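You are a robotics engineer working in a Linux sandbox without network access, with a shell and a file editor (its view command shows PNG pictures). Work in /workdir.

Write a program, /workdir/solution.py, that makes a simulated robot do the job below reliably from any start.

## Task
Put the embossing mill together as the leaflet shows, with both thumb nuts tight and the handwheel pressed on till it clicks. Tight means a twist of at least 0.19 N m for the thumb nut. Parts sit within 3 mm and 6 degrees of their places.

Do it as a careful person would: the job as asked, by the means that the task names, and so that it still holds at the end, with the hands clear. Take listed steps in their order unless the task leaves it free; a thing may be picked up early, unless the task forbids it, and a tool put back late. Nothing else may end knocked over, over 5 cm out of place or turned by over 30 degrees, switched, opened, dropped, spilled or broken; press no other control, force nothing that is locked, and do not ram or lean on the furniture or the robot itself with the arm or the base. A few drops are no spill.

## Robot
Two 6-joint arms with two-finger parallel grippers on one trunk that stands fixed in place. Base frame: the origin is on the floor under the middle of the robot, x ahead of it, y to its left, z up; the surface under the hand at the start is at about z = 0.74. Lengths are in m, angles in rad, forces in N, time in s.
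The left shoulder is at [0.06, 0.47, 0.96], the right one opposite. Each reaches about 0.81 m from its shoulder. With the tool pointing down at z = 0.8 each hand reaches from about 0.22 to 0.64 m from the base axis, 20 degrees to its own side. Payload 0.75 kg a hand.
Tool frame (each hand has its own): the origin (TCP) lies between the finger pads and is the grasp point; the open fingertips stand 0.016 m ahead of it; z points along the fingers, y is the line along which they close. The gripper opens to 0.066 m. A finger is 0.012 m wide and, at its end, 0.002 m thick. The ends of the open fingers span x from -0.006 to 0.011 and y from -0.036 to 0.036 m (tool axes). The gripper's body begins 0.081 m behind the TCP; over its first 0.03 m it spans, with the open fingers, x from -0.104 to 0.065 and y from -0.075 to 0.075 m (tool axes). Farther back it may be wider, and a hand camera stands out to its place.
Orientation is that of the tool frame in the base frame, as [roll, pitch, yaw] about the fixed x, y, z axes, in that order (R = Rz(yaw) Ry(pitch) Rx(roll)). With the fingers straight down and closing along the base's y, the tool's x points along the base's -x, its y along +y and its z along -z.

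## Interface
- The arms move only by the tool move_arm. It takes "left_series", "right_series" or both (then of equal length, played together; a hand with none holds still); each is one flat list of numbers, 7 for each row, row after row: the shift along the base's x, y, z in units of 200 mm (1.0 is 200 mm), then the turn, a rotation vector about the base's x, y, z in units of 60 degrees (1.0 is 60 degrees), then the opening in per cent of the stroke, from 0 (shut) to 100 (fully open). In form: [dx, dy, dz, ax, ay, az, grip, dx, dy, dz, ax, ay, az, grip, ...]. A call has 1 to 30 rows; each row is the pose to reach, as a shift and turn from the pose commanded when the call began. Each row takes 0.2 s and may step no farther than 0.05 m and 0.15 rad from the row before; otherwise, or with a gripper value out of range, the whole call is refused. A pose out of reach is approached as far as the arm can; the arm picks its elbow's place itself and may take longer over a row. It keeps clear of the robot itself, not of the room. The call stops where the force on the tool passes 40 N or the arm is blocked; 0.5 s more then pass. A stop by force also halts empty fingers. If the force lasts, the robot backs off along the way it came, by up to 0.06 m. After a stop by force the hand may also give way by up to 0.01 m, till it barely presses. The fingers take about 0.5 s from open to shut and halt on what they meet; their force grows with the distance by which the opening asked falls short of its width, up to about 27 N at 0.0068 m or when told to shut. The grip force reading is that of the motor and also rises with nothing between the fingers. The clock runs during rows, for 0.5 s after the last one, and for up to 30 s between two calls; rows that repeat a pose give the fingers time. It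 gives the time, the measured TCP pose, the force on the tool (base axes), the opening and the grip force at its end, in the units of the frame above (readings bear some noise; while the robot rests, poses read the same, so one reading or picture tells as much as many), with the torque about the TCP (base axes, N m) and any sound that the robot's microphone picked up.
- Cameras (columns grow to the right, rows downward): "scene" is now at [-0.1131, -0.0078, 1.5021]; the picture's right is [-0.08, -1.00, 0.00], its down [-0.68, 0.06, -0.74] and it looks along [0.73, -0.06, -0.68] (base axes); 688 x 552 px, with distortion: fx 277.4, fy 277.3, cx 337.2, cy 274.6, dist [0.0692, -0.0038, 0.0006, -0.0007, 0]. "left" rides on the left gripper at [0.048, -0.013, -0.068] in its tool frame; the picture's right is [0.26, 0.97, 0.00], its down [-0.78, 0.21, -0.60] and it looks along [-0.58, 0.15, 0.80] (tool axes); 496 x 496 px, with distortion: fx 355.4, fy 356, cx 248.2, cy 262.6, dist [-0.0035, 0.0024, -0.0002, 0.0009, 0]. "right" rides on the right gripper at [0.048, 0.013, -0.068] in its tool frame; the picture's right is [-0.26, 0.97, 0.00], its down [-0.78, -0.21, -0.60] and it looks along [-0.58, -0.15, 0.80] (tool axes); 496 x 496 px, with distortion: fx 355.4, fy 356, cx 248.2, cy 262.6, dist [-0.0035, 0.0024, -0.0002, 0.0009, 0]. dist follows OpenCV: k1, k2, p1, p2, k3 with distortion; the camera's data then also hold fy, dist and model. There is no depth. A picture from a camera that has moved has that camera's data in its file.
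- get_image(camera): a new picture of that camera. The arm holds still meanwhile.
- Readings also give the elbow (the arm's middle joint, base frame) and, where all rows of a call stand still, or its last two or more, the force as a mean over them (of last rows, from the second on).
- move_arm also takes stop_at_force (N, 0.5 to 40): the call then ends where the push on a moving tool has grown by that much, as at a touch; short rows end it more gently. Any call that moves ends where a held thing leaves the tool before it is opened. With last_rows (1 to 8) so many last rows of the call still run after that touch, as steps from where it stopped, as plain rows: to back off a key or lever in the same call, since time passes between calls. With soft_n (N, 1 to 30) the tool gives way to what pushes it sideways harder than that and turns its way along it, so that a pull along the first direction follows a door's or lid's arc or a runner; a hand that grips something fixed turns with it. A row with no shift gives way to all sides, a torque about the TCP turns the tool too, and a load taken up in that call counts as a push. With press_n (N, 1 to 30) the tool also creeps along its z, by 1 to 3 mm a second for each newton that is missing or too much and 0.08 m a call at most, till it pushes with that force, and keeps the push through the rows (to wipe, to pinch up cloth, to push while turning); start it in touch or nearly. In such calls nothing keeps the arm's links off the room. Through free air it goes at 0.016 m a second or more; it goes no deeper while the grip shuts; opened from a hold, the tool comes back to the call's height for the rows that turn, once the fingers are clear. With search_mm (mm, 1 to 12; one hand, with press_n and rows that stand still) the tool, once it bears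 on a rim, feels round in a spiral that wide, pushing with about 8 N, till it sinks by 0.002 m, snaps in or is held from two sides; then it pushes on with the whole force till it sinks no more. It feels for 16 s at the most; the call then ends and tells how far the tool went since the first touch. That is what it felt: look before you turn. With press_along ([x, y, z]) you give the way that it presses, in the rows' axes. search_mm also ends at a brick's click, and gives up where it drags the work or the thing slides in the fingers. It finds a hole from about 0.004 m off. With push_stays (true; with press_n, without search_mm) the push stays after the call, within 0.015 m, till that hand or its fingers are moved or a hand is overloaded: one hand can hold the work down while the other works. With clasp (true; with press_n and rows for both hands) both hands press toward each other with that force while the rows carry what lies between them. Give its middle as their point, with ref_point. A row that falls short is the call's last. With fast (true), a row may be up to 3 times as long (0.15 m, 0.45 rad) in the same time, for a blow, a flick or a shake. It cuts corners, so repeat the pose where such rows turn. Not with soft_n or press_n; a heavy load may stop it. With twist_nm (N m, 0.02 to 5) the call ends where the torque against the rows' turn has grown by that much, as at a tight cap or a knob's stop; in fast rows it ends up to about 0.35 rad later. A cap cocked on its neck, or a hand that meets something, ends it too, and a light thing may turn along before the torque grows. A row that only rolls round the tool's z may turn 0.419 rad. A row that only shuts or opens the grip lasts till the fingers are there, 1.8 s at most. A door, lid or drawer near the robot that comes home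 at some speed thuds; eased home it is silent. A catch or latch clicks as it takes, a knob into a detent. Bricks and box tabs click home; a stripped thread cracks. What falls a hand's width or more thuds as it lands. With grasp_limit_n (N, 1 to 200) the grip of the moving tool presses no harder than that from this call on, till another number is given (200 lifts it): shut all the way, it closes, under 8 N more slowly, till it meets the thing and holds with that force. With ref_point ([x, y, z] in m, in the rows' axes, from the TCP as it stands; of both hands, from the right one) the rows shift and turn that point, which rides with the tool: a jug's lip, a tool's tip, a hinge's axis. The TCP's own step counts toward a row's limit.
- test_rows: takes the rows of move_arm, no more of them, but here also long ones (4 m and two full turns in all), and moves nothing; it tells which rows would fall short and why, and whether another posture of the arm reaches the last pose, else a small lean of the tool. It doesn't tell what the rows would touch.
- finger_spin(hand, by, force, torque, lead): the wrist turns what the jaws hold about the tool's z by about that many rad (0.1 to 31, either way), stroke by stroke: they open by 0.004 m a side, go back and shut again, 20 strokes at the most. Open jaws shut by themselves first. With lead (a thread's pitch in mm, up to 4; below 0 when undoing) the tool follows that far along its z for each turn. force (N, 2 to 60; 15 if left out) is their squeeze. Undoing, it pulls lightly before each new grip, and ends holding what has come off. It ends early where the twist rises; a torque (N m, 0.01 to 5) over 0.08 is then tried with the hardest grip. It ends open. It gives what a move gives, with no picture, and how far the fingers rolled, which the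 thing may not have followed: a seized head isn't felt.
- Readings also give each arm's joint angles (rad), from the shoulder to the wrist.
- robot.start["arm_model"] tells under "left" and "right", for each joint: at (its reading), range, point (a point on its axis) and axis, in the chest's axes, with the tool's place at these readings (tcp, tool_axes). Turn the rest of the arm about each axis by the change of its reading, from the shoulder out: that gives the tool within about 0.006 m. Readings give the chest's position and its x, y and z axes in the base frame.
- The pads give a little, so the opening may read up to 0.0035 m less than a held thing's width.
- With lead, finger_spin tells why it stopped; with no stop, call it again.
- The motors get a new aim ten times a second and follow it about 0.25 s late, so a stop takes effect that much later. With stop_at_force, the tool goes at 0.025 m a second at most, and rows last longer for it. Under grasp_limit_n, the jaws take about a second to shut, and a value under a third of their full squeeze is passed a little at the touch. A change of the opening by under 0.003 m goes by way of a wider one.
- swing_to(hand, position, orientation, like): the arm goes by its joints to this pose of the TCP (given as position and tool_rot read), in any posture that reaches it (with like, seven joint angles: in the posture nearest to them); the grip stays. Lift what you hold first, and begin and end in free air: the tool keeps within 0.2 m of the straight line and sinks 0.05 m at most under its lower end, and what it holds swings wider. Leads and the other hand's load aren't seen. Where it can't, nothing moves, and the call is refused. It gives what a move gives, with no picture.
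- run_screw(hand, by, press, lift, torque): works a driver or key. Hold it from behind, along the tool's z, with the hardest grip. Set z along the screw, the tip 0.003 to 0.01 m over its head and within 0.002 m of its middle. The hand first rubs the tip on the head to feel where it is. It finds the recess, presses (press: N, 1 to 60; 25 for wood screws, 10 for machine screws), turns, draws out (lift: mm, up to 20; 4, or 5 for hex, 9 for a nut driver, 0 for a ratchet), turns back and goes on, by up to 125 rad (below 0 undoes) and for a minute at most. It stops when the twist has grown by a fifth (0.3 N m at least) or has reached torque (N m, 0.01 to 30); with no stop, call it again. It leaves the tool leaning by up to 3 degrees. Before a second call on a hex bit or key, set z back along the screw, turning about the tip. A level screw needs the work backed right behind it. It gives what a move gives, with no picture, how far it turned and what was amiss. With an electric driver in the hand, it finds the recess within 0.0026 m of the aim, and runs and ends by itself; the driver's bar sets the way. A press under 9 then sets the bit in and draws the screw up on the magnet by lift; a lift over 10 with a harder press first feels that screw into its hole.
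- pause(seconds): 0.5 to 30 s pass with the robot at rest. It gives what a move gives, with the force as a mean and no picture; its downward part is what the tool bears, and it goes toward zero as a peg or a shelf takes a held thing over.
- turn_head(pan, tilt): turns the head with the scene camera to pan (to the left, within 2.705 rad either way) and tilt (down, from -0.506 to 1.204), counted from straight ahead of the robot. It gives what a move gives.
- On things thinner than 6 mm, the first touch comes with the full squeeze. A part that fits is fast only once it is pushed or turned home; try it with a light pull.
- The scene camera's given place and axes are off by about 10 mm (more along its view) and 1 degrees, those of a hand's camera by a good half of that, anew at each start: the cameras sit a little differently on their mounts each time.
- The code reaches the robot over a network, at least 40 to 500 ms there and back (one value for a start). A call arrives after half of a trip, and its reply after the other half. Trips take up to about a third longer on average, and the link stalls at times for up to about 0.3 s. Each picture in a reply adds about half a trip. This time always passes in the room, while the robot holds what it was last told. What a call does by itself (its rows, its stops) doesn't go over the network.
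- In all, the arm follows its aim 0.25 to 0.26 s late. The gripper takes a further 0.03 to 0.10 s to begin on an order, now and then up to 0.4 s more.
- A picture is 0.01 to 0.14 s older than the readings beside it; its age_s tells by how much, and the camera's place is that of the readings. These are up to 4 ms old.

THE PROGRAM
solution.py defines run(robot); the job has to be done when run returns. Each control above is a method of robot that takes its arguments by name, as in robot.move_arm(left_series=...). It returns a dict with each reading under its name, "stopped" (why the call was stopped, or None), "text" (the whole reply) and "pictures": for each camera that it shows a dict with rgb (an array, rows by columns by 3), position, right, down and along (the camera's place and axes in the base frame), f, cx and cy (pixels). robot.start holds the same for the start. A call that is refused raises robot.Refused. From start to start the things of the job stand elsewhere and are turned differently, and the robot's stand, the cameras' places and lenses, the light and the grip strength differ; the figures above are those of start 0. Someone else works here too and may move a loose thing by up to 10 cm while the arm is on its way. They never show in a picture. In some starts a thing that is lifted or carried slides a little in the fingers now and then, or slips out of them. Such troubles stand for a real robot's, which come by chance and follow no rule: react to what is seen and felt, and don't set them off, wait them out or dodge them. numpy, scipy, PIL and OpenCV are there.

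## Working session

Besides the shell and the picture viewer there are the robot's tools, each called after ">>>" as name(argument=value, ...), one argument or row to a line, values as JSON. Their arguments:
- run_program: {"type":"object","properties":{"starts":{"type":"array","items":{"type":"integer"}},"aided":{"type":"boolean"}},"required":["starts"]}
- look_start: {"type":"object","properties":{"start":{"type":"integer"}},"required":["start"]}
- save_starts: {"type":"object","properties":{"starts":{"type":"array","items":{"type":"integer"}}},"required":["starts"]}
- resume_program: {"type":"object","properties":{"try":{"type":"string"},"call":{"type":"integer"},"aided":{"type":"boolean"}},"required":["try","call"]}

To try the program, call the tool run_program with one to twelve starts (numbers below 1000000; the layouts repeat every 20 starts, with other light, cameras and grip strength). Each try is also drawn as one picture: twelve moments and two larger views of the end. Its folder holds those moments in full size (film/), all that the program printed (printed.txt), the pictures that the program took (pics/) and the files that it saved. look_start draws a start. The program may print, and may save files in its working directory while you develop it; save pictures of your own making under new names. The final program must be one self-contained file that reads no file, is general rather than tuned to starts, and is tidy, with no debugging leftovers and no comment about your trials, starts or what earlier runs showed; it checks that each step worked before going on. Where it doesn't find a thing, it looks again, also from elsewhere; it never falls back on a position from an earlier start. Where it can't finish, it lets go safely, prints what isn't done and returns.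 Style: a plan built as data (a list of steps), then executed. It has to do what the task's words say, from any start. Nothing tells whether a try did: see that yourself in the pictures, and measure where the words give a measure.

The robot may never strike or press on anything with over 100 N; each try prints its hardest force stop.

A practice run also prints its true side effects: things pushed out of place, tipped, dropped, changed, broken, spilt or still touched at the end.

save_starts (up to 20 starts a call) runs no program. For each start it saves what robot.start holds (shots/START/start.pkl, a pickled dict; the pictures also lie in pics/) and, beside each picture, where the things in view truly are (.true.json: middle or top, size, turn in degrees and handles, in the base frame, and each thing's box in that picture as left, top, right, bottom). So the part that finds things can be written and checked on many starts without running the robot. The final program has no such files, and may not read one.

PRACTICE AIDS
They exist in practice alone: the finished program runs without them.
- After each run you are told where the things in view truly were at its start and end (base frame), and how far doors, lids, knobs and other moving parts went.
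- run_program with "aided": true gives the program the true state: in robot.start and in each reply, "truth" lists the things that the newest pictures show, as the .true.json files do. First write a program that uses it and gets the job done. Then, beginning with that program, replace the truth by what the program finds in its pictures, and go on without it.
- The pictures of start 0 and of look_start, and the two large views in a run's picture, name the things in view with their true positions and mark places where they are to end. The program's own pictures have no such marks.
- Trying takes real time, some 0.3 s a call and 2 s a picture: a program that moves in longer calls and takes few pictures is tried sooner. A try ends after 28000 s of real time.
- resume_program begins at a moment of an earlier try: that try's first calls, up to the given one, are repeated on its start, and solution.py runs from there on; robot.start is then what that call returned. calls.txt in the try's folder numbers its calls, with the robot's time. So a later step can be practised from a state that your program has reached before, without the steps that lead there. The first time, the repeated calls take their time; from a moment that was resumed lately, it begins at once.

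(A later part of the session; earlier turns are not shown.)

```bash
cd /workdir && cat src/g_planning.py src/h_job.py src/i_skills.py src/j_plan.py
```

```text
# ---------------------------------------------------------------- choosing grips and views

@dataclass(eq=False)
class Thing:
    kind: Kind
    pose: np.ndarray

    @property
    def body(self):
        return self.kind.shape, self.pose

    @property
    def middle(self):
        return apply(self.pose, self.kind.middle)


@dataclass
class Site:
    """Where a part is to be gripped or let go, and what the hand has to keep clear of there."""
    pose: np.ndarray
    things: list
    floor: float = TABLE
    way: np.ndarray = None      # the direction in which the hand comes and goes; by default its own
    play: float = 7.0           # how far the fingers stand off the part on each side
    upright: bool = False       # the tool has to stand in line with the part


@dataclass
class Choice:
    arm: Arm
    grip: np.ndarray
    width: float
    tools: list                 # the tool's pose at each site
    cost: float


def gap(shape, T, things):
    """Roughly the least distance between a shape and the things, up to 10 mm."""
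    least, points = 10.0, apply(T, shape.edges[:, :3])
    for thing in things:
        local = apply(inv(thing.pose), points)
        corners = thing.kind.corners
        local = local[((local > corners.min(0) - 10) & (local < corners.max(0) + 10)).all(1)]
        if len(local):
            rim = apply(inv(T) @ thing.pose, thing.kind.shape.edges[::2, :3])
            least = min(least, -thing.kind.shape.depth(local).max(), -shape.depth(rim).max())
    return least


def withdrawn(tool, site, distance):
    return shift(*distance * (-tool[:3, 2] if site.way is None else site.way)) @ tool


def crowding(tool, width, site):
    """What it costs that the open hand comes near things on its way in and out."""
    hand = hand_shape(round(min(width + 2 * site.play, STROKE)))
    least = 3 + apply(tool, np.concatenate(hand.corners))[:, 2].min() - site.floor
    least = least if least > 3.5 else -1
    for distance in (0, 12, 30, 55):
        if least > 0.5:
            least = min(least, gap(hand, withdrawn(tool, site, distance), site.things))
    return max(0.0, 8 - least) ** 2 / 10 if least > 0.5 else np.inf


def choose(arms, kind, sites, grips=None):
    """The arm and grip that serve best at all the sites, or None."""
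    options = []
    for arm in arms:
        for hold, width, cost in grips or kind.grips:
            ranked = []
            for site in sites:
                tools = [T for T in (site.pose @ twin @ hold for twin in kind.twins)
                         if T[2, 2] < (-0.995 if site.upright else -0.6)]
                costs = [arm.strain(T) + 0.5 * arm.strain(withdrawn(T, site, 25)) + 6 * (1 + T[2, 2])
                         + (abs(arm.solve(T)[5]) if site.upright else 0) for T in tools]
                ranked.append(sorted((r for r in zip(costs, tools) if r[0] < np.inf), key=lambda r: r[0]))
            if all(ranked):
                options.append((cost + sum(r[0][0] for r in ranked), cost, arm, hold, width, ranked))
    best = None
    for bound, cost, arm, hold, width, ranked in sorted(options, key=lambda option: option[0]):
        if best and bound >= best.cost:
            break
        tools = []
        for site, candidates in zip(sites, ranked):
            least, tool = np.inf, None
            for strain, T in candidates if cost < np.inf else ():
                if strain < least and (total := strain + crowding(T, width, site)) < least:
                    least, tool = total, T
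            cost += least
            tools.append(tool)
        if cost < (best.cost if best else np.inf):
            best = Choice(arm, hold, width, tools, cost)
    return best


def view(arm, point, distance, roll=0.0, lean=0.0):
    """A pose from which the hand's camera sees a point above the fingertips, rolled and leaning about as wished."""
    sight = unit(np.array([12.0, 0, 16]) - arm.mount[:3, 3])
    bearing = np.degrees(np.arctan2(*(point - SHOULDERS[arm.side])[1::-1]))
    rated = []
    for r in range(-150, 151, 15):
        for tilt in range(-10, 51, 10):
            T = turn(EZ, bearing) @ turn(EY, -tilt) @ turn(EZ, r) @ DOWN
            T[:3, 3] = point - apply(T, arm.mount[:3, 3] + distance * sight)
            if arm.lowest(T) > SKY - 5 and T[0, 3] > 240:
                rated.append((arm.strain(T) + abs(r - roll) / 30 + abs(tilt - lean) / 10, T))
    cost, T = min(rated, key=lambda r: r[0], default=(np.inf, None))
    return T if cost < np.inf else None


# ---------------------------------------------------------------- seeing where things are

WORKPLACE = shift(328, -25, TABLE) @ turn(EZ, -65)      # where both hands reach all of the frame from above
SCAN = [(560, -60), (580, -310), (600, 200), (380, -200), (380, 170), (560, -440), (580, 340), (690, -50), (340, 0)]


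def levelled(T):
    """The frame's pose as it stands on the table."""
    return shift(*apply(T, FRAME.middle)[:2], TABLE) @ turn(EZ, heading(T))


class Bench:
    """The arms, and what they have seen of the frame and the parts."""

    def __init__(self, robot):
        self.robot = robot
        self.arms = [Arm(robot, 'right'), Arm(robot, 'left')]
        self.busy = list(self.arms)         # the arms that are not at their resting places
        self.frame, self.loose = None, []
        self.seats = []                     # (kind, pose in the frame) of the parts put in
        self.sightings = []                 # (arm, joints, camera pose in the frame, number of the frame's stand)
        self.stands = []

    @property
    def mill(self):
        return [self.frame] + [Thing(kind, self.frame.pose @ seat) for kind, seat in self.seats]

    def rest(self, arm):
        side = np.sign(SHOULDERS[arm.side][1])
        arm.travel(shift(290, 330 * side, 970) @ turn(EZ, -30 * side) @ DOWN)
        if arm in self.busy:
            self.busy.remove(arm)

    def use(self, arm):
        """Gives the bench to one arm."""
        for other in list(self.busy):
            if other is not arm:
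                self.rest(other)
        self.busy = [arm]

    def look(self, arm, point, distance, roll=0.0, lean=0.0):
        T = view(arm, np.asarray(point, float), distance, roll, lean)
        if T is None:
            return None
        self.use(arm)
        arm.travel(T)
        return arm.picture()

    def by_nearness(self, point):
        return sorted(self.arms, key=lambda arm: np.linalg.norm(SHOULDERS[arm.side][:2] - point[:2]))

    # -- calibration

    def calibrate_camera(self, arm):
        """Finds the camera's true place on the hand from the fingers' outlines, and the table's colour."""
        self.rest(arm)
        cov = spread(7, 0.35)
        for width in (STROKE, 42, 54, STROKE):
            arm.open(width)
            picture, fingers = arm.picture(), finger_shape(round(arm.width, 1))
            picture.fingers, T = [], arm.tool
            for _ in range(5):
                found = fit(picture, fingers, T, carried(cov, picture.eye, T[:3, 3]), keep=8)
                T = found.pose
                if found.score > 0.65:
                    break
            if found.score > 0.6:
                arm.mount = inv(T) @ picture.camera
                cov = carried(found.cov, T[:3, 3], picture.eye) + spread(0.25, 0.02)
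                if arm.white is not None:
                    return arm.open()
                side = np.sign(SHOULDERS[arm.side][1])
                bare = picture.project(np.array([(x, side * y, TABLE) for x in range(250, 430, 6)
                                                 for y in range(120, 390, 6)], float))
                colours = picture.sample(picture.smooth, bare[picture.inside(bare)][None])[0]
                colours = colours[colours[:, 1] > 0.7 * np.percentile(colours[:, 1], 80)]
                unclipped = colours[colours.max(1) < 248]
                arm.white = np.median(unclipped if len(unclipped) > 20 else colours, 0)
        raise Trouble(f'the {arm.side} camera does not show the fingers clearly')

    def adjust(self):
        """The joint offsets of both arms, and the frame's stands, that best explain all sightings."""
        def misses(x):
            out = [x[:12] / 0.04]
            for arm, joints, camera, stand in self.sightings:
                a, (sx, sy, yaw) = 6 * self.arms.index(arm), x[12:].reshape(-1, 3)[stand]
                seen = shift(sx, sy, TABLE) @ turn(EZ, yaw) @ camera @ inv(arm.mount)
                out.append(difference(seen, forward(arm.side, joints + x[a:a + 6])) / ([1.2] * 3 + [0.005] * 3))
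            return np.concatenate(out)
        start = np.concatenate([arm.offsets for arm in self.arms] + self.stands)
        x = least_squares(misses, start, loss='soft_l1', f_scale=2, x_scale='jac').x
        self.arms[0].offsets, self.arms[1].offsets = x[:6], x[6:12]
        self.stands = list(x[12:].reshape(-1, 3))
        self.frame.pose = shift(*self.stands[-1][:2], TABLE) @ turn(EZ, self.stands[-1][2])

    def sight(self, arm, picture):
        """Adds a sighting of the frame; if it is not where it was, it has a new stand."""
        known = sum(a is arm for a, *_ in self.sightings)
        found = None
        if known:
            cov = carried(spread(5, 1.2), arm.tool[:3, 3], self.frame.pose[:3, 3])
            found = fit(picture, FRAME.shape, self.frame.pose, cov, [t.body for t in self.mill[1:]])
        if not found or found.score < 0.48:
            found = next(iter(find(picture, FRAME, 1.5 if known else 4, [])), None)
            if not found or found.score < 0.48:
                return False
            flips = [found.pose @ twin for twin in HALF_TURN]
            facing = EX if self.frame is None else self.frame.pose[:3, 1]
            T = max(flips, key=lambda U: U[:3, 1] @ facing)
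            found = fit(picture, FRAME.shape, T, carried(spread(1, 0.5), picture.eye, T[:3, 3]))
            if known or self.frame is None:
                self.frame = Thing(FRAME, levelled(found.pose))
                self.new_stand()
        self.sightings.append((arm, arm.joints, inv(found.pose) @ picture.camera, len(self.stands) - 1))
        self.adjust()
        return True

    def new_stand(self):
        self.stands.append(np.r_[self.frame.pose[:2, 3], heading(self.frame.pose)])

    def search_frame(self):
        """Looks over the bench until the frame is seen."""
        points = ([self.frame.pose[:2, 3]] if self.frame else []) + SCAN
        for point in points:
            for arm in self.by_nearness(np.array(point)):
                picture = self.look(arm, (*point, TABLE + 40), 350)
                if picture and self.sight(arm, picture):
                    return
        raise Trouble('the mill frame is not to be seen')

    def measure_frame(self, rolls):
        """Looks at the frame from several sides with each hand, which also calibrates the arms."""
        for arm in sorted(self.arms, key=lambda a: a not in self.busy):
            seen = 0
            for roll in [*rolls, 30, -30, 110, -110]:
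                if seen < len(rolls):
                    picture = self.look(arm, self.frame.middle, 290, roll, 10 * (roll == 0))
                    seen += bool(picture and self.sight(arm, picture))
            if not seen:
                raise Trouble(f'the {arm.side} camera does not show the mill frame')

    # -- close looks

    def see_frame(self, arm, picture, wide=False):
        """The frame's pose as this picture shows it, close to the hand."""
        others = [thing.body for thing in self.mill[1:]]
        if arm.held:
            others.append((arm.held.kind.shape, arm.tool @ arm.hold))
        T, best = self.frame.pose, None
        for mm, degrees in ((2, 1), (6, 3), (15, 8))[wide:]:
            cov = carried(spread(2, 0.5), arm.tool[:3, 3], T[:3, 3]) + spread((mm, mm, 0), (0, 0, degrees))
            found = fit(picture, FRAME.shape, T, cov, others)
            best = found if best is None or found.score > best.score + 0.03 else best
            if best.score > 0.48:
                break
        if best.score < 0.33:
            raise Trouble('the mill frame is not where it was')
        self.frame.pose = levelled(best.pose)
        return best.pose

    def see_hold(self, arm, picture, frame=None):
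        """Renews the pose of the held part in the hand; it may have slid in the fingers."""
        kind, tool = arm.held.kind, arm.tool
        T, pivot = tool @ arm.hold, apply(tool, (3.4, 0, 12))
        others = [] if frame is None else [(FRAME.shape, frame)] + [(k.shape, frame @ seat) for k, seat in self.seats]
        best = None
        for mm, degrees in ((0.6, 1.0), (2.5, 5), (6, 14)):
            cov = carried(spread((mm, 0.4, mm), (1.2, degrees, 1.2), tool), pivot, T[:3, 3])
            found = fit(picture, kind.shape, T, cov, others)
            best = found if best is None or found.score > best.score + 0.05 else best
            if mm > 1 and best.score > 0.45:
                break
        if best.score < 0.25:
            raise Trouble(f'the {kind.name} is not to be seen in the hand')
        arm.hold = inv(tool) @ kind.nearest(best.pose, T)

    def see_part(self, arm, picture, thing, mm):
        """Renews the pose of a lying part; False if it is not there."""
        kind, others = thing.kind, [t.body for t in self.loose + self.mill if t is not thing]
        best = None
        for scale, tilt in ((1, 0.7), (2.5, 0.7), (1.5, 6)):
            cov = spread(mm * scale, (tilt, tilt, 1.2 * mm * scale))
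            found = fit(picture, kind.shape, thing.pose, carried(cov, thing.middle, thing.pose[:3, 3]), others)
            best = found if best is None or found.score > best.score + 0.05 else best
            if best.score > 0.52:
                break
        if best.score > 0.42:
            thing.pose = kind.nearest(best.pose, thing.pose)
        return best.score > 0.42

    # -- surveys

    def note(self, picture, kinds):
        """Enters the loose parts that a picture shows."""
        for kind in kinds:
            for found in find(picture, kind, others=[thing.body for thing in self.mill]):
                thing = Thing(kind, found.pose)
                near = [t for t in self.loose + self.mill[1:] if np.linalg.norm(t.middle - thing.middle) < 18
                        or t.kind.shape.depth(apply(inv(t.pose), thing.middle[None]))[0] > -3]
                if found.score > 0.45 and not near:
                    self.loose.append(thing)

    def survey(self, wanted, points):
        """Looks at the points, from changing sides, until as many parts of each kind are known as wanted."""
        def missing():
            return [kind for kind, count in wanted.items() if sum(t.kind is kind for t in self.loose) < count]
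        for roll in (0, 70, -70):
            for point in points:
                if not missing():
                    return
                for arm in self.by_nearness(np.array(point)):
                    picture = self.look(arm, (*point[:2], TABLE + 20), 310, roll)
                    if picture:
                        self.note(picture, missing())
                        break
        if missing():
            raise Trouble('not to be seen: ' + ', '.join(kind.name for kind in missing()))


# ---------------------------------------------------------------- handling

STAGES = [(330, -230), (340, 190), (290, -300), (300, 270), (400, -170), (420, 130), (500, -60)]


def source_site(bench, thing):
    others = [t for t in bench.loose + bench.mill if t is not thing]
    return Site(thing.pose, others, floor=thing.kind.foot(thing.pose), play=5.5)


def pick(bench, thing, choice):
    """Grips a lying part, steering by two looks at it, and lifts it."""
    arm, kind, site = choice.arm, thing.kind, source_site(bench, thing)
    bench.use(arm)
    arm.open()
    planned, hold = thing.pose, inv(choice.tools[0]) @ thing.pose
    arm.travel(withdrawn(choice.tools[0], site, 60))
    for distance, mm in ((24, 4.0), (12, 1.5)):
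        if not bench.see_part(arm, arm.picture(), thing, mm):
            bench.loose.remove(thing)
            raise Moved(thing)
        off = difference(thing.pose, planned)
        if np.linalg.norm(off[:3]) > 12 or np.linalg.norm(off[3:]) > 0.2:
            raise Moved(None)
        tool = thing.pose @ inv(hold)
        if distance == 12:
            arm.open(choice.width + 2 * site.play + 1)
        arm.move(withdrawn(tool, site, distance), stride=12)
    arm.settle(withdrawn(tool, site, 10), 0.9, tool[:3, 2], tries=3)
    arm.move(withdrawn(tool, site, 1), stride=4)
    arm.settle(tool, 0.9, np.zeros(3), tries=2)
    arm.shut()
    if abs(arm.width - choice.width) > 4:
        width = arm.width
        arm.open(choice.width + 2 * site.play)
        arm.move(withdrawn(tool, site, 40))
        raise Trouble(f'the fingers shut to {width:.1f} mm on the {kind.name}')
    arm.held, arm.hold = thing, nudged(hold, difference(inv(arm.tool) @ thing.pose, hold) * [1, 0, 1, 0, 1, 0])
    bench.loose.remove(thing)
    arm.move(shift(z=15) @ arm.tool, stride=6)
    arm.follow([arm.solve(arm.raised(arm.tool))])
    bench.see_hold(arm, arm.picture())


class Moved(Trouble):
    """A part does not lie where it was seen."""


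def let_go(arm, play, way, distance):
    """Opens the fingers a little and draws the hand back."""
    arm.relax()
    arm.held = None
    arm.open(arm.width + 2 * play + 1)
    arm.move(shift(*distance * way) @ arm.tool, stride=8)


def set_down(bench, arm, T):
    """Puts the held part on the table, at about that pose."""
    thing = arm.held
    tool = T @ inv(arm.hold)
    arm.travel(shift(z=25) @ tool)
    arm.settle(shift(z=8) @ tool, 1.0, tries=3)
    arm.move(shift(z=-4) @ tool, stride=3, free=False)
    thing.pose = arm.tool @ arm.hold
    thing.pose = shift(z=TABLE - thing.kind.foot(thing.pose)) @ thing.pose
    let_go(arm, 6, -tool[:3, 2], 35)
    bench.loose.append(thing)


def fetch(bench, kind, target):
    """Gets a part of the kind into a hand that can put it in, by way of a free spot on the table if need be."""
    for _ in range(6):
        if not any(thing.kind is kind for thing in bench.loose):
            bench.survey({kind: 1}, SCAN)
        things = [thing for thing in bench.loose if thing.kind is kind]
        ways = [(choose(bench.arms, kind, [source_site(bench, thing), target]), thing) for thing in things]
        choice, thing = min((way for way in ways if way[0]), key=lambda way: way[0].cost, default=(None, things[0]))
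        stage = None
        if choice is None:
            choice, stage = staging(bench, thing, target)
        try:
            pick(bench, thing, choice)
        except Moved as moved:
            if moved.args[0]:
                bench.survey({kind: len(things)}, [thing.middle] + SCAN)
            continue
        if stage is None:
            return choice
        set_down(bench, choice.arm, choice.tools[1] @ inv(choice.tools[0]) @ stage)
    raise Trouble(f'the {kind.name} could not be picked up')


def staging(bench, thing, target):
    """A grip that takes the part to a spot from which it can be gripped for the target; and the part's pose now."""
    kind, others = thing.kind, [t for t in bench.loose + bench.mill if t is not thing]
    ways = []
    for spot in STAGES:
        for yaw in (-90, -45, 0, 45) if kind is not NUT else (0,):
            T = shift(*spot, TABLE - kind.foot(SAME)) @ turn(EZ, yaw)
            site = Site(T, others, play=5.5)
            if gap(kind.shape, T, others) < 10:
                continue
            first = choose(bench.arms, kind, [source_site(bench, thing), site])
            second = first and choose(bench.arms, kind, [site, target])
            if second:
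                ways.append((first.cost + second.cost, first))
        if ways:
            return min(ways, key=lambda way: way[0])[1], thing.pose
    raise Trouble(f'no grip gets the {kind.name} from where it lies to its place')


def misfit(kind, T, goal, way):
    """How far a part stands off the goal along the way, and by how much at most it is off that line."""
    points = kind.middle + np.array([[1], [-1]]) * 0.42 * np.ptp(kind.corners, axis=0) * np.eye(3)[:, None]
    off = (apply(T, points) - apply(goal, points)).reshape(-1, 3)
    along = off @ way
    return along.mean(), np.linalg.norm(off - along[:, None] * way, axis=1).max()


class Insertion:
    """Steers a held part along a straight way to its seat in the frame."""

    def __init__(self, bench, choice, step):
        self.bench, self.arm, self.step, self.kind = bench, choice.arm, step, step.kind
        self.frame = bench.frame.pose
        self.seat = self.kind.nearest(step.seat, inv(self.frame) @ choice.tools[1] @ self.arm.hold)
        self.along = self.aside = None

    @property
    def way(self):
        return self.frame[:3, :3] @ self.step.way

    def tool(self, offset):
        """The tool's pose with the part that far from its seat."""
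        return shift(*offset * self.way) @ self.frame @ self.seat @ inv(self.arm.hold)

    def look(self):
        picture = self.arm.picture()
        self.frame = self.bench.see_frame(self.arm, picture)
        self.bench.see_hold(self.arm, picture, self.frame)
        self.along, self.aside = misfit(self.kind, self.arm.tool @ self.arm.hold, self.frame @ self.seat, self.way)

    @property
    def offset(self):
        return misfit(self.kind, self.arm.tool @ self.arm.hold, self.frame @ self.seat, self.way)[0]

    def align(self, offset, tolerance):
        """Brings the part in line at that distance from its seat, till a picture shows it there."""
        for attempt in range(4):
            self.arm.settle(self.tool(offset), 0.75 * tolerance, self.way, tries=6)
            self.look()
            if self.aside < tolerance * (1.3 + 0.4 * attempt) and abs(self.along - offset) < 3:
                return

    def enter(self, contact, tolerance):
        """Gets the part past the place where it first meets its guides, trying anew where it stands on a rim."""
        for _ in range(6):
            self.align(contact + 3.5, tolerance)
            self.arm.move(self.tool(contact - 7), stride=3.5, free=False)
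            if self.offset < contact - 3:
                return
            self.arm.move(self.tool(contact - 11), stride=2, free=False)
            if self.offset < contact - 3:
                return
            self.arm.move(self.tool(contact + 9), stride=6, free=False)
            self.look()
        raise Trouble(f'the {self.kind.name} does not go in')

    def run(self):
        self.arm.travel(self.tool(self.step.contacts[0][0] + 18))
        self.look()
        for contact, tolerance in self.step.contacts:
            self.enter(contact, tolerance)

    def home(self):
        for push in (3, 7, 12):
            self.arm.move(self.tool(-push), stride=5, free=False)
            self.look()
            if self.along < 1.2:
                return
        raise Trouble(f'the {self.kind.name} sticks {self.along:.1f} mm short of its seat')


def target_site(bench, step):
    F = bench.frame.pose
    return Site(F @ step.seat, bench.mill, way=F[:3, :3] @ step.way, play=3, upright=step.kind is NUT)


def check_seat(bench, arm, step):
    """Looks at a part that was let go; if it is not in its place, it counts as a loose one again."""
    picture = arm.picture()
    bench.seats.append((step.kind, step.seat))
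    frame = bench.see_frame(arm, picture)
    others = [(FRAME.shape, frame)] + [(kind.shape, frame @ seat) for kind, seat in bench.seats[:-1]]
    goal = frame @ step.seat
    found = fit(picture, step.kind.shape, goal, spread(1.5, 1.5), others)
    along, aside = misfit(step.kind, step.kind.nearest(found.pose, goal), goal, frame[:3, :3] @ step.way)
    print(f'{step.title}: {along:.1f} mm along, {aside:.1f} mm aside, score {found.score:.2f}')


def put_in(bench, step):
    choice = fetch(bench, step.kind, target_site(bench, step))
    arm, insertion = choice.arm, Insertion(bench, choice, step)
    insertion.run()
    insertion.home()
    let_go(arm, 3, insertion.way, step.contacts[0][0] + 15)
    arm.open()
    check_seat(bench, arm, step)


def pillar_grips():
    """Grips across a pair of pillars, leaning away from the housings."""
    return [(turn(EZ, half) @ grip((0, -PILLAR[1], 30), side * EX, side * lean, 5), 2 * PILLAR[0] + 15, 0.0)
            for half in (0, 180) for side in SIGNS for lean in (10, 20, 30, 40)]


def at_workplace(T, mm, degrees):
    off = difference(T, WORKPLACE)
    return np.linalg.norm(off[:2]) < mm and abs(np.degrees(off[5])) < degrees


def drag(bench):
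    """Slides the frame toward the workplace by a pair of its pillars."""
    start = bench.frame.pose
    twist = difference(WORKPLACE, start)
    twist[5] = np.clip(twist[5], -1, 1)

    def between(t):
        return nudged(start, twist * [t, t * t, 0, 0, 0, t ** 1.5])

    sites = [Site(between(t), [Thing(FRAME, between(t))] + bench.loose, play=7) for t in (0, 1)]
    sites[0].things, sites[1].things = [], []
    choice = choose(bench.arms, FRAME, sites, pillar_grips())
    if choice is None:
        raise Trouble('the mill frame is out of reach')
    arm = choice.arm
    bench.use(arm)
    arm.open()
    arm.travel(start @ choice.grip @ shift(z=-75))
    for distance in (30, 0):
        seen = bench.see_frame(arm, arm.picture())
        arm.move(seen @ choice.grip @ shift(z=-distance), stride=10)
    arm.shut()
    gripped = abs(arm.width - choice.width) < 4
    if gripped:
        start, hold = bench.frame.pose, inv(bench.frame.pose) @ arm.tool
        lag = np.zeros(6)
        for t in (0.2, 0.4, 0.6, 0.8, 1.0, 1.0):
            aim = nudged(between(t) @ hold, lag)
            arm.move(aim, stride=8, free=False)
            bench.frame.pose = levelled(arm.tool @ inv(hold))
            seen = levelled(bench.see_frame(arm, arm.picture(), wide=True))
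            lag = difference(aim, seen @ hold) * [1, 1, 0, 0, 0, 1]
            gripped = abs(arm.width - choice.width) < 5 and np.linalg.norm(lag[:2]) < 60
            if not gripped or at_workplace(seen, 8, 4):
                break
    arm.relax()
    arm.open()
    arm.move(arm.tool @ shift(z=-60), stride=10)
    bench.see_frame(arm, arm.picture(), wide=True)
    bench.new_stand()


def prepare(bench, step):
    for arm in bench.arms:
        if arm.white is None:
            bench.calibrate_camera(arm)
    bench.search_frame()
    bench.measure_frame((0, 75, -75))
    bench.survey(Counter(step.kind for step in PLAN if step.kind), SCAN[1:3] * 2 + SCAN)


def bring_frame(bench, step):
    for _ in range(6):
        if at_workplace(bench.frame.pose, 16, 9):
            return bench.measure_frame((0, 80))
        drag(bench)
    raise Trouble('the mill frame does not come to the workplace')


# ---------------------------------------------------------------- the plan

@dataclass
class Step:
    title: str
    action: callable
    kind: Kind = None
    seat: np.ndarray = None     # the part's pose in the frame
    contacts: tuple = ()        # (distance from the seat where the part meets a guide, how well it has to be in line)
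    way: np.ndarray = field(default_factory=lambda: EZ)


SIDES = {'far from the handwheel': -HOUSING, 'by the handwheel': HOUSING}
PLAN = [
    Step('find the frame and the parts', prepare),
    Step('slide the frame within reach of both hands', bring_frame),
    Step('rubber roller', put_in, RUBBER_ROLLER, shift(z=38), ((61, 1.5), (10, 0.7))),
    *[Step(f'bearing {side}', put_in, BEARING, shift(x, 0, 43), ((51, 0.55),)) for side, x in SIDES.items()],
    Step('brass roller', put_in, BRASS_ROLLER, shift(z=70), ((29, 1.5), (5, 0.7))),
    *[Step(f'pressure block {side}', put_in, BLOCK, shift(x, 0, 70), ((24, 0.55),)) for side, x in SIDES.items()],
    *[Step(f'clamp bar {side}', put_in, BAR, shift(x, 0, POST_TOP), ((20, 0.5),)) for side, x in SIDES.items()],
]


def run(robot):
    bench = Bench(robot)
    for step in PLAN:
        step.action(bench, step)
```

```bash
cd /workdir && cat debug.py mk.py dev.py t.py; cat runs/012_start0/printed.txt; head -30 runs/012_start0/calls.txt | cut -c1-250
```

```text
# ======== development appendix
import pickle, time, traceback, base64, zlib
np.set_printoptions(precision=2, suppress=True, linewidth=200)
KINDS = [FRAME, RUBBER_ROLLER, BRASS_ROLLER, BEARING, BLOCK, BAR, NUT, FEED_TABLE, WHEEL]
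DBG = dict(calls=0, pics=[], fits=[], states={}, t0=time.time())
def _name(shape): return next((k.name for k in KINDS if k.shape is shape), 'fingers')
def _deg(t): return t * np.r_[1, 1, 1, [57.3] * 3]
class Spy:
    def __init__(s, r): s._r = r; s.start = r.start; s.Refused = r.Refused
    def __getattr__(s, name):
        def f(**kw):
            out = getattr(s._r, name)(**kw); DBG['calls'] += 1
            extra = [l for l in out['text'].split('\n') if not l.startswith(('t:', 'left_', 'right_', 'chest', 'head', 'left j', 'right j'))]
            if name != 'get_image' and (extra or out.get('stopped')): print('   reply', name, extra, out.get('stopped'))
            return out
        return f
_picture = Arm.picture
def picture(self):
    p = _picture(self); p.number = len(DBG['pics'])
    DBG['pics'].append(dict(side=self.side, camera=p.camera, tool=self.tool, width=self.width, white=self.white, call=DBG['calls'], joints=self.joints,
        data=dict(f=p.focal[0], fy=p.focal[1], cx=p.centre[0], cy=p.centre[1], dist=p.dist), png=cv2.imencode('.png', p.rgb)[1]))
    print(f'  P{p.number} {self.side} call {DBG["calls"]} tool {self.tool[:3,3]} w {self.width:.1f}')
    return p
Arm.picture = picture
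_fit = fit
def fit(picture, shape, prior, cov, others=(), keep=5):
    f = _fit(picture, shape, prior, cov, others, keep)
    DBG['fits'].append(dict(pic=picture.number, name=_name(shape), prior=prior, cov=cov, others=[(_name(s), T) for s, T in others], pose=f.pose, score=f.score))
    if traceback.extract_stack()[-2].name != 'find':
        print(f'    fit {_name(shape)} {f.score:.2f} n{f.count} d{_deg(difference(f.pose, prior))} sd{_deg(np.sqrt(np.diag(f.cov)))}')
    return f
_follow = Arm.follow
def follow(self, path, stride=28.0, free=True):
    _follow(self, path, stride, free)
    print(f'      mv{"" if free else " contact"} {self.side[0]} c{DBG["calls"]} err {_deg(difference(self.tool, self.at(path[-1])))} F {self.reply[self.side + "_contact_force"]} w {self.width:.1f}')
Arm.follow = follow
def wrap(cls, name, after):
    old = getattr(cls, name)
    def f(self, *a, **k):
        r = old(self, *a, **k); after(self, *a); return r
    setattr(cls, name, f)
wrap(Insertion, 'look', lambda s: print(f'   => along {s.along:.2f} aside {s.aside:.2f} off {_deg(difference(inv(s.frame) @ s.arm.tool @ s.arm.hold, s.seat))}'))
wrap(Bench, 'adjust', lambda s: print('   offsets', s.arms[0].offsets * 1000, s.arms[1].offsets * 1000, s.stands[-1]))
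wrap(Bench, 'survey', lambda s, *a: print('   loose', [(t.kind.name, *np.round(t.middle).astype(int).tolist(), round(heading(t.pose))) for t in s.loose]))
wrap(Bench, 'calibrate_camera', lambda s, arm: print('   mount', _deg(difference(arm.mount, MOUNTS[arm.side])), arm.white))
wrap(Arm, 'shut', lambda s: print('   shut', s.width, s.reply[s.side + '_grasp_force']))
_pick = pick
def pick(bench, thing, choice):
    print(f' pick {thing.kind.name} at {thing.middle} by {choice.arm.side} cost {choice.cost:.1f} grip {choice.grip[:3,3]} leans {[round(angle(T[:3,2],-EZ)) for T in choice.tools]}')
    return _pick(bench, thing, choice)
def _state(b):
    arms = [{k: v for k, v in a.__dict__.items() if k not in ('robot', 'reply', 'held')} for a in b.arms]
    rest = {k: v for k, v in b.__dict__.items() if k not in ('robot', 'arms', 'busy', 'frame', 'loose', 'seats', 'sightings')}
    return dict(arms=arms, busy=[b.arms.index(a) for a in b.busy], frame=b.frame and b.frame.pose, loose=[(KINDS.index(t.kind), t.pose) for t in b.loose],
                seats=[(KINDS.index(k), T) for k, T in b.seats], sightings=[(b.arms.index(s[0]),) + s[1:] for s in b.sightings], rest=rest)
_run, _init = run, Bench.__init__
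def run(robot):
    first, last, saved = RESUME
    def init(b, r):
        _init(b, r)
        if saved:
            s = pickle.loads(zlib.decompress(base64.b64decode(saved))); DBG['calls'] = s['calls']
            for a, d in zip(b.arms, s['arms']): a.__dict__.update(d)
            b.busy = [b.arms[i] for i in s['busy']]; b.frame = Thing(FRAME, s['frame']); b.loose = [Thing(KINDS[k], T) for k, T in s['loose']]
            b.seats = [(KINDS[k], T) for k, T in s['seats']]; b.sightings = [(b.arms[x[0]],) + x[1:] for x in s['sightings']]; b.__dict__.update(s['rest'])
    Bench.__init__ = init
    for i, step in enumerate(PLAN):
        def action(b, step, i=i, old=step.action):
            if i not in DBG['states']: DBG['states'][i] = pickle.loads(pickle.dumps(dict(_state(b), calls=DBG['calls'])))
            if first <= i <= last:
                print(f'=== step {i} {step.title}: call {DBG["calls"]}, {time.time() - DBG["t0"]:.0f} s real, {time.process_time():.0f} s cpu')
                old(b, step)
                DBG['states'][i + 1] = pickle.loads(pickle.dumps(dict(_state(b), calls=DBG['calls'])))
        step.action = action
    try:
        _run(Spy(robot))
    except Exception:
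        print(traceback.format_exc()[-900:])
    pickle.dump(DBG, open('dbg.pkl', 'wb'))
    print(f'END {DBG["calls"]} calls, {len(DBG["pics"])} pictures, {time.time() - DBG["t0"]:.0f} s real, {time.process_time():.0f} s cpu')
# usage: mk.py final | mk.py [last step] | mk.py last run first
import sys,glob,pickle,zlib,base64
src=''.join(open(f).read() for f in sorted(glob.glob('/workdir/src/*.py')))
a=sys.argv[1:]
if a[:1]!=['final']:
    last=int(a[0]) if a else 99; first,saved=0,None
    if len(a)>1:
        d=glob.glob(f'/workdir/runs/{a[1]}*')[0]; first=int(a[2]); s=pickle.load(open(d+'/dbg.pkl','rb'))['states'][first]
        saved=base64.b64encode(zlib.compress(pickle.dumps(s))).decode(); print('resume',d,'call',s['calls'])
    src+=open('/workdir/debug.py').read()+f'\nRESUME={(first,last,saved)!r}\n'
compile(src,'s','exec'); open('/workdir/solution.py','w').write(src)
import pickle,json,glob,sys,time
def load_src(*names):
    for f in sorted(glob.glob('/workdir/src/*.py')):
        if not names or f.split('/')[-1][0] in names: exec(compile(open(f).read(),f,'exec'),globals())
load_src()
np.set_printoptions(precision=2,suppress=True,linewidth=170)
def logs(run): return pickle.load(open(glob.glob(f'/workdir/runs/{run}*')[0]+'/log.pkl','rb'))
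def mont(ims,cols=3,size=None,out='/workdir/pics/m.png'):
    if size: ims=[cv2.resize(i,(size,size),interpolation=cv2.INTER_CUBIC if size>i.shape[0] else cv2.INTER_AREA) for i in ims]
    ims=list(ims)
    while len(ims)%cols: ims.append(ims[0]*0)
    cv2.imwrite(out,np.vstack([np.hstack(ims[i:i+cols]) for i in range(0,len(ims),cols)]))
def zoom(rgb,c=None,half=248,size=600,gamma=0.7,pts=(),text=''):
    c=np.array([247.5,247.5] if c is None else c); k=size/(2*half)
    M=np.array([[k,0,size/2-k*c[0]],[0,k,size/2-k*c[1]]])
    im=cv2.warpAffine(np.ascontiguousarray(rgb[:,:,::-1]),M,(size,size),flags=cv2.INTER_CUBIC)
    im=(255*(im/255.)**gamma).astype(np.uint8)
    for P,col in pts:
        for p in np.array(P).reshape(-1,2):
            q=M[:,:2]@p+M[:,2]
            if np.isfinite(q).all() and abs(q).max()<5000: cv2.circle(im,(int(q[0]*16),int(q[1]*16)),14,col,-1,cv2.LINE_AA,4)
    if text: cv2.putText(im,text,(5,18),0,0.55,(0,0,255),2)
    return im
from dev import *
class R: start=pickle.load(open('shots/0/start.pkl','rb'))
arms=[Arm(R,'left'),Arm(R,'right')]
for a in arms: print(a.tool[:3,3],a.solve(a.tool)-a.joints)
def planar(x,y,z,yaw): return shift(x,y,z)@turn(EZ,yaw)
def desc(c,kind):
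    if not c: return 'NONE'
    i=[k for k,g in enumerate(kind.grips) if g[0] is c.grip]
    return f'{c.arm.side[0]} g{i} cost {c.cost:.1f} '+' '.join('lean %.0f elbow %.2f roll %.0f;'%(angle(T[:3,2],-EZ),c.arm.solve(T)[2],np.degrees(c.arm.solve(T)[5])) for T in c.tools)
for F in [planar(*map(float,a.split(',')[:2]),740,float(a.split(',')[2])) for a in sys.argv[1:]]:
    y=171
    loose=[Thing(RUBBER_ROLLER,planar(676,y,764,-90)),Thing(BEARING,planar(495,-225,748,-90)),Thing(BEARING,planar(495,-282,748,-90)),Thing(BRASS_ROLLER,planar(606,y,764,-90)),
     Thing(BLOCK,planar(495,-340,748,-90)),Thing(BLOCK,planar(495,-397,748,-90)),Thing(BAR,planar(580,-230,754,-90)),Thing(BAR,planar(580,-285,754,-90)),Thing(NUT,planar(665,-232,748,0)),Thing(NUT,planar(665,-294,748,0)),
     Thing(FEED_TABLE,planar(509,y-55,754,-90)),Thing(FEED_TABLE,planar(509,y+55,754,-90)),Thing(WHEEL,planar(619,-370,774,-90))]
    seats=[shift(0,0,38),shift(-55,0,43),shift(55,0,43),shift(0,0,70),shift(-55,0,70),shift(55,0,70),shift(-55,0,94),shift(55,0,94),shift(-55,22,102),shift(55,22,102),shift(0,50,46),shift(0,-50,46),shift(66,0,70)]
    built=[Thing(FRAME,F)]
    for th,seat in zip(list(loose),seats):
        loose.remove(th); t=time.time(); k=th.kind
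        a=Site(th.pose,loose+built,748,play=6); b=Site(F@seat,built,way=F[:3,0] if k is WHEEL else EZ,play=3,upright=k is NUT)
        c=choose(arms,k,[a,b]); print('%-15s'%k.name,desc(c,k),'%.1fs'%(time.time()-t))
        if not c: print('    pick',desc(choose(arms,k,[a]),k),'| place',desc(choose(arms,k,[b]),k))
        built.append(Thing(k,F@seat))
=== step 0 find the frame and the parts: call 0, 0 s real, 1 s cpu
      mv contact r c1 err [-1.76 -0.68 -3.69 -0.13  0.37 -0.  ] F [0.6, 0.1, -2.0] w 66.3
      mv r c3 err [ 2.3  -1.41  4.71  0.37 -0.81  0.13] F [4.1, 2.2, -0.4] w 66.3
  P0 right call 5 tool [ 292.2  -331.5   974.61] w 66.3
    fit fingers 0.81 n172 d[ 5.05 -1.53  2.01  0.02  0.04 -0.03] sd[0.09 0.1  0.22 0.21 0.22 0.17]
  P1 right call 7 tool [ 291.38 -331.82  975.12] w 41.8
    fit fingers 0.77 n190 d[-0.16  0.    0.17 -0.01 -0.02 -0.  ] sd[0.11 0.08 0.25 0.18 0.16 0.16]
   mount [ 3.52  3.78  2.13  0.02 -0.01 -0.03] [222.95 205.36 182.99]
      mv contact l c9 err [-0.13  0.24  0.92  0.1   0.07 -0.  ] F [-0.2, 0.6, -3.2] w 66.0
      mv l c11 err [ 1.12 -0.5   4.98 -0.4  -0.96 -0.26] F [3.0, -2.6, 1.2] w 66.0
  P2 left call 13 tool [291.03 329.59 974.88] w 66.0
    fit fingers 0.84 n174 d[ 2.32  5.83 -4.27  0.01 -0.05 -0.07] sd[0.09 0.09 0.25 0.21 0.22 0.15]
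  P3 left call 15 tool [290.79 329.71 974.8 ] w 42.0
    fit fingers 0.84 n191 d[ 0.04 -0.   -0.05 -0.02 -0.06  0.  ] sd[0.11 0.07 0.25 0.17 0.16 0.14]
   mount [-1.13 -6.22 -4.42  0.04  0.1  -0.07] [162.94 157.71 148.38]
      mv r c17 err [ -7.69   2.17 -11.08  -1.27   1.33  -0.  ] F [-2.8, -2.2, -1.1] w 65.9
  P4 right call 18 tool [ 414.74 -110.38  993.09] w 65.9
    fit mill frame 0.60 n1112 d[-0.01 -0.    0.01  0.    0.    0.  ] sd[0.28 0.16 0.38 0.12 0.12 0.12]
   offsets [ -0.     7.37   5.66 -51.17   3.04  -5.61] [-0.  0. -0. -0.  0. -0.] [530.74 -76.27 -80.84]
      mv r c19 err [ 5.33  0.78  4.5   0.58 -1.04  0.04] F [5.5, 5.0, 1.6] w 65.9
  P5 right call 20 tool [ 432.42 -115.53  968.18] w 65.9
    fit mill frame 0.62 n1089 d[ 0.65 -0.37  0.68  0.   -0.2   0.04] sd[0.28 0.16 0.35 0.14 0.16 0.13]
   offsets [  0.     7.76   5.4  -51.35   4.61   3.37] [-0.  0.  0.  0.  0. -0.] [530.87 -77.6  -81.33]
      mv r c21 err [-3.97  1.22 -3.27 -0.04  0.83 -0.07] F [-5.1, -3.3, -1.3] w 65.9
  P6 right call 22 tool [ 500.06 -178.45  963.8 ] w 65.9
    fit mill frame 0.63 n1134 d[ 1.08 -3.81 -1.43 -0.44 -0.39 -0.08] sd[0.15 0.22 0.37 0.16 0.13 0.11]
   offsets [ -0.08   0.63  15.77 -50.34   2.39  18.09] [ 0.  0.  0.  0. -0. -0.] [529.93 -80.71 -82.2 ]
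      mv r c24 err [ 3.12 -0.8   3.07  0.02 -0.22  0.61] F [-4.0, -3.9, -0.7] w 65.9
  P7 right call 25 tool [442.98 -52.55 976.13] w 65.9
    fit mill frame 0.66 n1216 d[-0.34  3.64  1.3   0.86  0.1   0.25] sd[0.24 0.12 0.37 0.12 0.15 0.1 ]
   offsets [ -0.58   5.71   8.71 -51.45   6.45  12.17] [ 0. -0.  0. -0. -0. -0.] [530.66 -80.03 -81.86]
      mv r c26 err [ 2.1   2.02  5.12  0.53 -1.45 -0.38] F [3.8, 3.1, -0.8] w 65.9
      mv l c27 err [ -2.12   2.79 -13.26   1.38   1.13   0.04] F [-2.7, 3.4, -0.1] w 65.9
  P8 left call 28 tool [422.81 -10.72 935.61] w 65.9
    fit mill frame 0.53 n1162 d[-0.    0.01  0.01  0.   -0.    0.01] sd[0.22 0.16 0.32 0.12 0.13 0.1 ]
   offsets [  4.56   6.98   6.65 -51.71   7.23  13.64] [  0.79   4.23  -5.3  -18.78  -2.26 -25.2 ] [528.98 -77.53 -81.65]
      mv l c29 err [ 3.33 -1.66  4.17 -0.65 -0.5   0.06] F [-5.6, 7.4, -2.0] w 65.9
  P9 left call 30 tool [432.57 -61.94 968.85] w 65.9
    fit mill frame 0.56 n1112 d[-3.34  0.33  4.14 -0.08  0.04  0.06] sd[0.28 0.16 0.37 0.15 0.16 0.15]
   offsets [  5.88  10.26   1.34 -52.46   9.25  17.87] [  5.17   7.87  -4.94 -21.91  -5.59 -16.66] [529.33 -76.74 -81.81]
      mv l c32 err [-2.04 -0.22 -2.35  0.18 -0.13  0.07] F [7.0, -5.7, -0.7] w 65.9
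  P10 left call 33 tool [487.86  38.57 948.67] w 65.9
    fit mill frame 0.64 n1050 d[ 0.11  3.59 -0.48  0.79 -0.17  0.1 ] sd[0.15 0.27 0.34 0.15 0.11 0.1 ]
   offsets [  5.3    9.6    2.41 -52.33   8.85  17.12] [  6.29   9.55  -5.86 -26.14  -8.3  -14.55] [529.39 -77.05 -81.8 ]
      mv l c34 err [ 1.05 -0.91  7.22 -0.76 -0.94 -0.2 ] F [2.8, -2.0, 0.0] w 65.9
      mv r c35 err [ -4.37  -7.01 -13.13  -0.68   1.99   0.13] F [-5.4, -2.0, -0.8] w 65.9
  P11 right call 36 tool [ 486.12 -303.34  956.45] w 65.9
      mv r c37 err [ 4.65  4.17 10.16  1.09 -1.38 -0.54] F [4.3, 2.7, 0.5] w 65.9
      mv l c38 err [  0.39   4.91 -12.75   0.93   1.57   0.57] F [-7.3, 4.9, -1.3] w 65.9
  P12 left call 39 tool [524.84 196.92 958.06] w 65.9
      mv l c40 err [ 3.02 -3.28  6.5  -0.87 -1.62 -0.18] F [2.8, -1.4, 1.6] w 65.9
      mv r c41 err [ -3.5   -0.38 -11.11  -0.8    1.2    0.46] F [-6.2, -3.1, -1.6] w 65.9
  P13 right call 42 tool [ 486.99 -296.71  958.47] w 65.9
      mv r c43 err [ 2.88  0.84  8.95  0.74 -1.21  0.01] F [3.9, 1.9, 1.6] w 65.9
      mv l c44 err [ -2.24   2.5  -11.02   0.68   1.48  -0.25] F [-7.5, 4.6, -2.2] w 65.9
  P14 left call 45 tool [522.21 194.52 959.78] w 65.9
      mv l c46 err [ 3.69 -0.62 10.93 -0.53 -1.54  0.52] F [3.3, -2.2, 0.4] w 65.9
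      mv r c47 err [ -4.03  -1.67 -14.78  -1.17   1.31  -0.19] F [-5.2, -5.2, -0.7] w 65.9
  P15 right call 48 tool [ 440.76 -105.2   937.46] w 65.9
      mv r c49 err [ 3.61  1.44  4.92  0.56 -0.87  0.16] F [6.2, 2.4, 0.0] w 65.9
  P16 right call 50 tool [ 494.09 -294.89  974.5 ] w 65.9
      mv r c51 err [-0.95 -2.63  3.05 -0.07 -0.45  0.  ] F [4.6, 2.3, 1.4] w 65.9
      mv l c52 err [  0.35   1.64 -16.92   0.43   1.12  -0.58] F [-7.3, 4.5, -1.7] w 65.9
  P17 left call 53 tool [524.8  193.65 953.88] w 65.9
      mv l c54 err [ 3.42 -3.26 12.94 -0.46 -0.99  0.14] F [3.1, -1.6, 0.5] w 65.9
      mv r c55 err [-2.77  1.62 -6.9  -0.66  0.85  0.03] F [-2.4, -3.4, -1.0] w 65.9
  P18 right call 56 tool [ 289.51 -220.85  962.69] w 65.9
      mv r c57 err [ 3.53  2.5   8.31  1.09 -1.83  0.15] F [3.3, 1.6, 1.2] w 65.9
      mv l c58 err [ -1.3    3.1  -11.09   0.74   0.75  -0.07] F [-2.3, 4.0, -0.7] w 65.9
  P19 left call 59 tool [304.02 187.01 959.72] w 65.9
      mv l c60 err [ 1.42 -0.51  7.39 -0.5  -0.81  0.09] F [3.3, -1.4, -0.1] w 65.9
      mv r c61 err [-4.51 -3.38 -9.14 -0.09  2.05 -0.26] F [-5.7, -0.6, -1.3] w 65.9
  P20 right call 62 tool [ 471.74 -408.95  960.45] w 65.9
   loose [('bronze bearing', 495, -231, 757, 90), ('pressure block', 495, -404, 754, 90), ('pressure block', 494, -346, 757, 90), ('clamp bar', 581, -291, 751, -90), ('clamp bar', 581, -236, 753, -90), ('rubber roller', 677, 169, 762, 90), ('brass roller', 608, 169, 761, -90), ('bronze bearing', 494, -288, 756, 90)]
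=== step 1 slide the frame within reach of both hands: call 62, 78 s real, 23 s cpu
      mv r c64 err [ 0.73  4.95  1.44  0.66 -0.67 -0.01] F [1.2, 0.9, 1.8] w 65.9
  P21 right call 65 tool [469.16 -80.88 856.73] w 65.9
    fit mill frame 0.55 n889 d[-1.77  0.27 -1.63  0.13 -0.06 -0.08] sd[0.17 0.11 0.19 0.13 0.13 0.13]
      mv r c66 err [ 0.87 -3.24 -1.07 -0.65  0.24  0.15] F [-3.5, -3.8, 0.9] w 65.9
  P22 right call 67 tool [475.18 -87.79 808.2 ] w 65.9
    fit mill frame 0.54 n719 d[ 0.42 -0.33 -1.68 -0.03  0.18  0.36] sd[0.14 0.09 0.12 0.1  0.1  0.1 ]
      mv r c68 err [ 0.34  1.68  1.83  0.26 -0.1  -0.07] F [-8.3, -7.0, 3.5] w 65.9
   shut 50.4 26.6
      mv contact r c70 err [ 16.58 -11.55   1.14   0.24  -0.93  -1.42] F [12.4, 6.7, -4.3] w 50.4
  P23 right call 71 tool [457.43 -93.88 782.76] w 50.4
    fit mill frame 0.57 n494 d[ 2.89  2.73 -1.83  0.37  0.21  1.03] sd[0.09 0.1  0.11 0.13 0.09 0.11]
      mv contact r c72 err [ 27.95 -21.02   1.96   0.21  -1.01  -4.26] F [12.4, 1.2, -3.1] w 50.4
  P24 right call 73 tool [409.25 -89.35 783.58] w 50.4
    fit mill frame 0.56 n494 d[ 4.93  1.04 -1.59  0.32  0.26 -1.14] sd[0.11 0.1  0.12 0.12 0.09 0.11]
      mv contact r c74 err [ 28.12 -18.82   1.92  -0.05  -0.52  -3.33] F [8.6, -3.5, 0.1] w 15.5
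  P25 right call 75 tool [356.62 -70.28 783.54] w 15.5
    fit mill frame 0.09 n314 d[12.7  -4.49  0.27 -0.04  0.    0.78] sd[0.51 0.33 0.79 0.46 0.36 0.22]
    fit mill frame 0.11 n314 d[ 13.61   6.76   0.3   -0.03   0.   -11.49] sd[0.44 0.29 0.8  0.37 0.43 0.22]
Traceback (most recent call last):
  File "solution.py", line 1673, in run
    _run(Spy(robot))
    ~~~~^^^^^^^^^^^^
  File "solution.py", line 1595, in run
    step.action(bench, step)
    ~~~~~~~~~~~^^^^^^^^^^^^^
  File "solution.py", line 1669, in action
    old(b, step)
    ~~~^^^^^^^^^
  File "solution.py", line 1564, in bring_frame
    drag(bench)
    ~~~~^^^^^^^
  File "solution.py", line 1539, in drag
    seen = levelled(bench.see_frame(arm, arm.picture(), wide=True))
                    ~~~~~~~~~~~~~~~^^^^^^^^^^^^^^^^^^^^^^^^^^^^^^^
  File "solution.py", line 1225, in see_frame
    raise Trouble('the mill frame is not where it was')
<run_path>.Trouble: the mill frame is not where it was

END 75 calls, 26 pictures, 93 s real, 25 s cpu
1 1.1 s move_arm
2 2.0 s swing_to
3 4.9 s move_arm
4 5.8 s move_arm
5 6.1 s get_image
6 7.9 s move_arm
7 8.1 s get_image
8 9.5 s move_arm
9 10.7 s move_arm
10 11.6 s swing_to
11 15.1 s move_arm
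12 16.1 s move_arm
13 16.3 s get_image
14 17.9 s move_arm
15 18.1 s get_image
16 19.5 s move_arm
17 23.2 s move_arm
18 23.5 s get_image
19 26.5 s move_arm
20 26.7 s get_image
21 32.0 s move_arm
22 32.2 s get_image
23 38.5 s move_arm
24 41.2 s move_arm
25 41.5 s get_image
26 46.6 s move_arm
27 51.1 s move_arm
28 51.3 s get_image
29 57.4 s move_arm
30 57.6 s get_image
```

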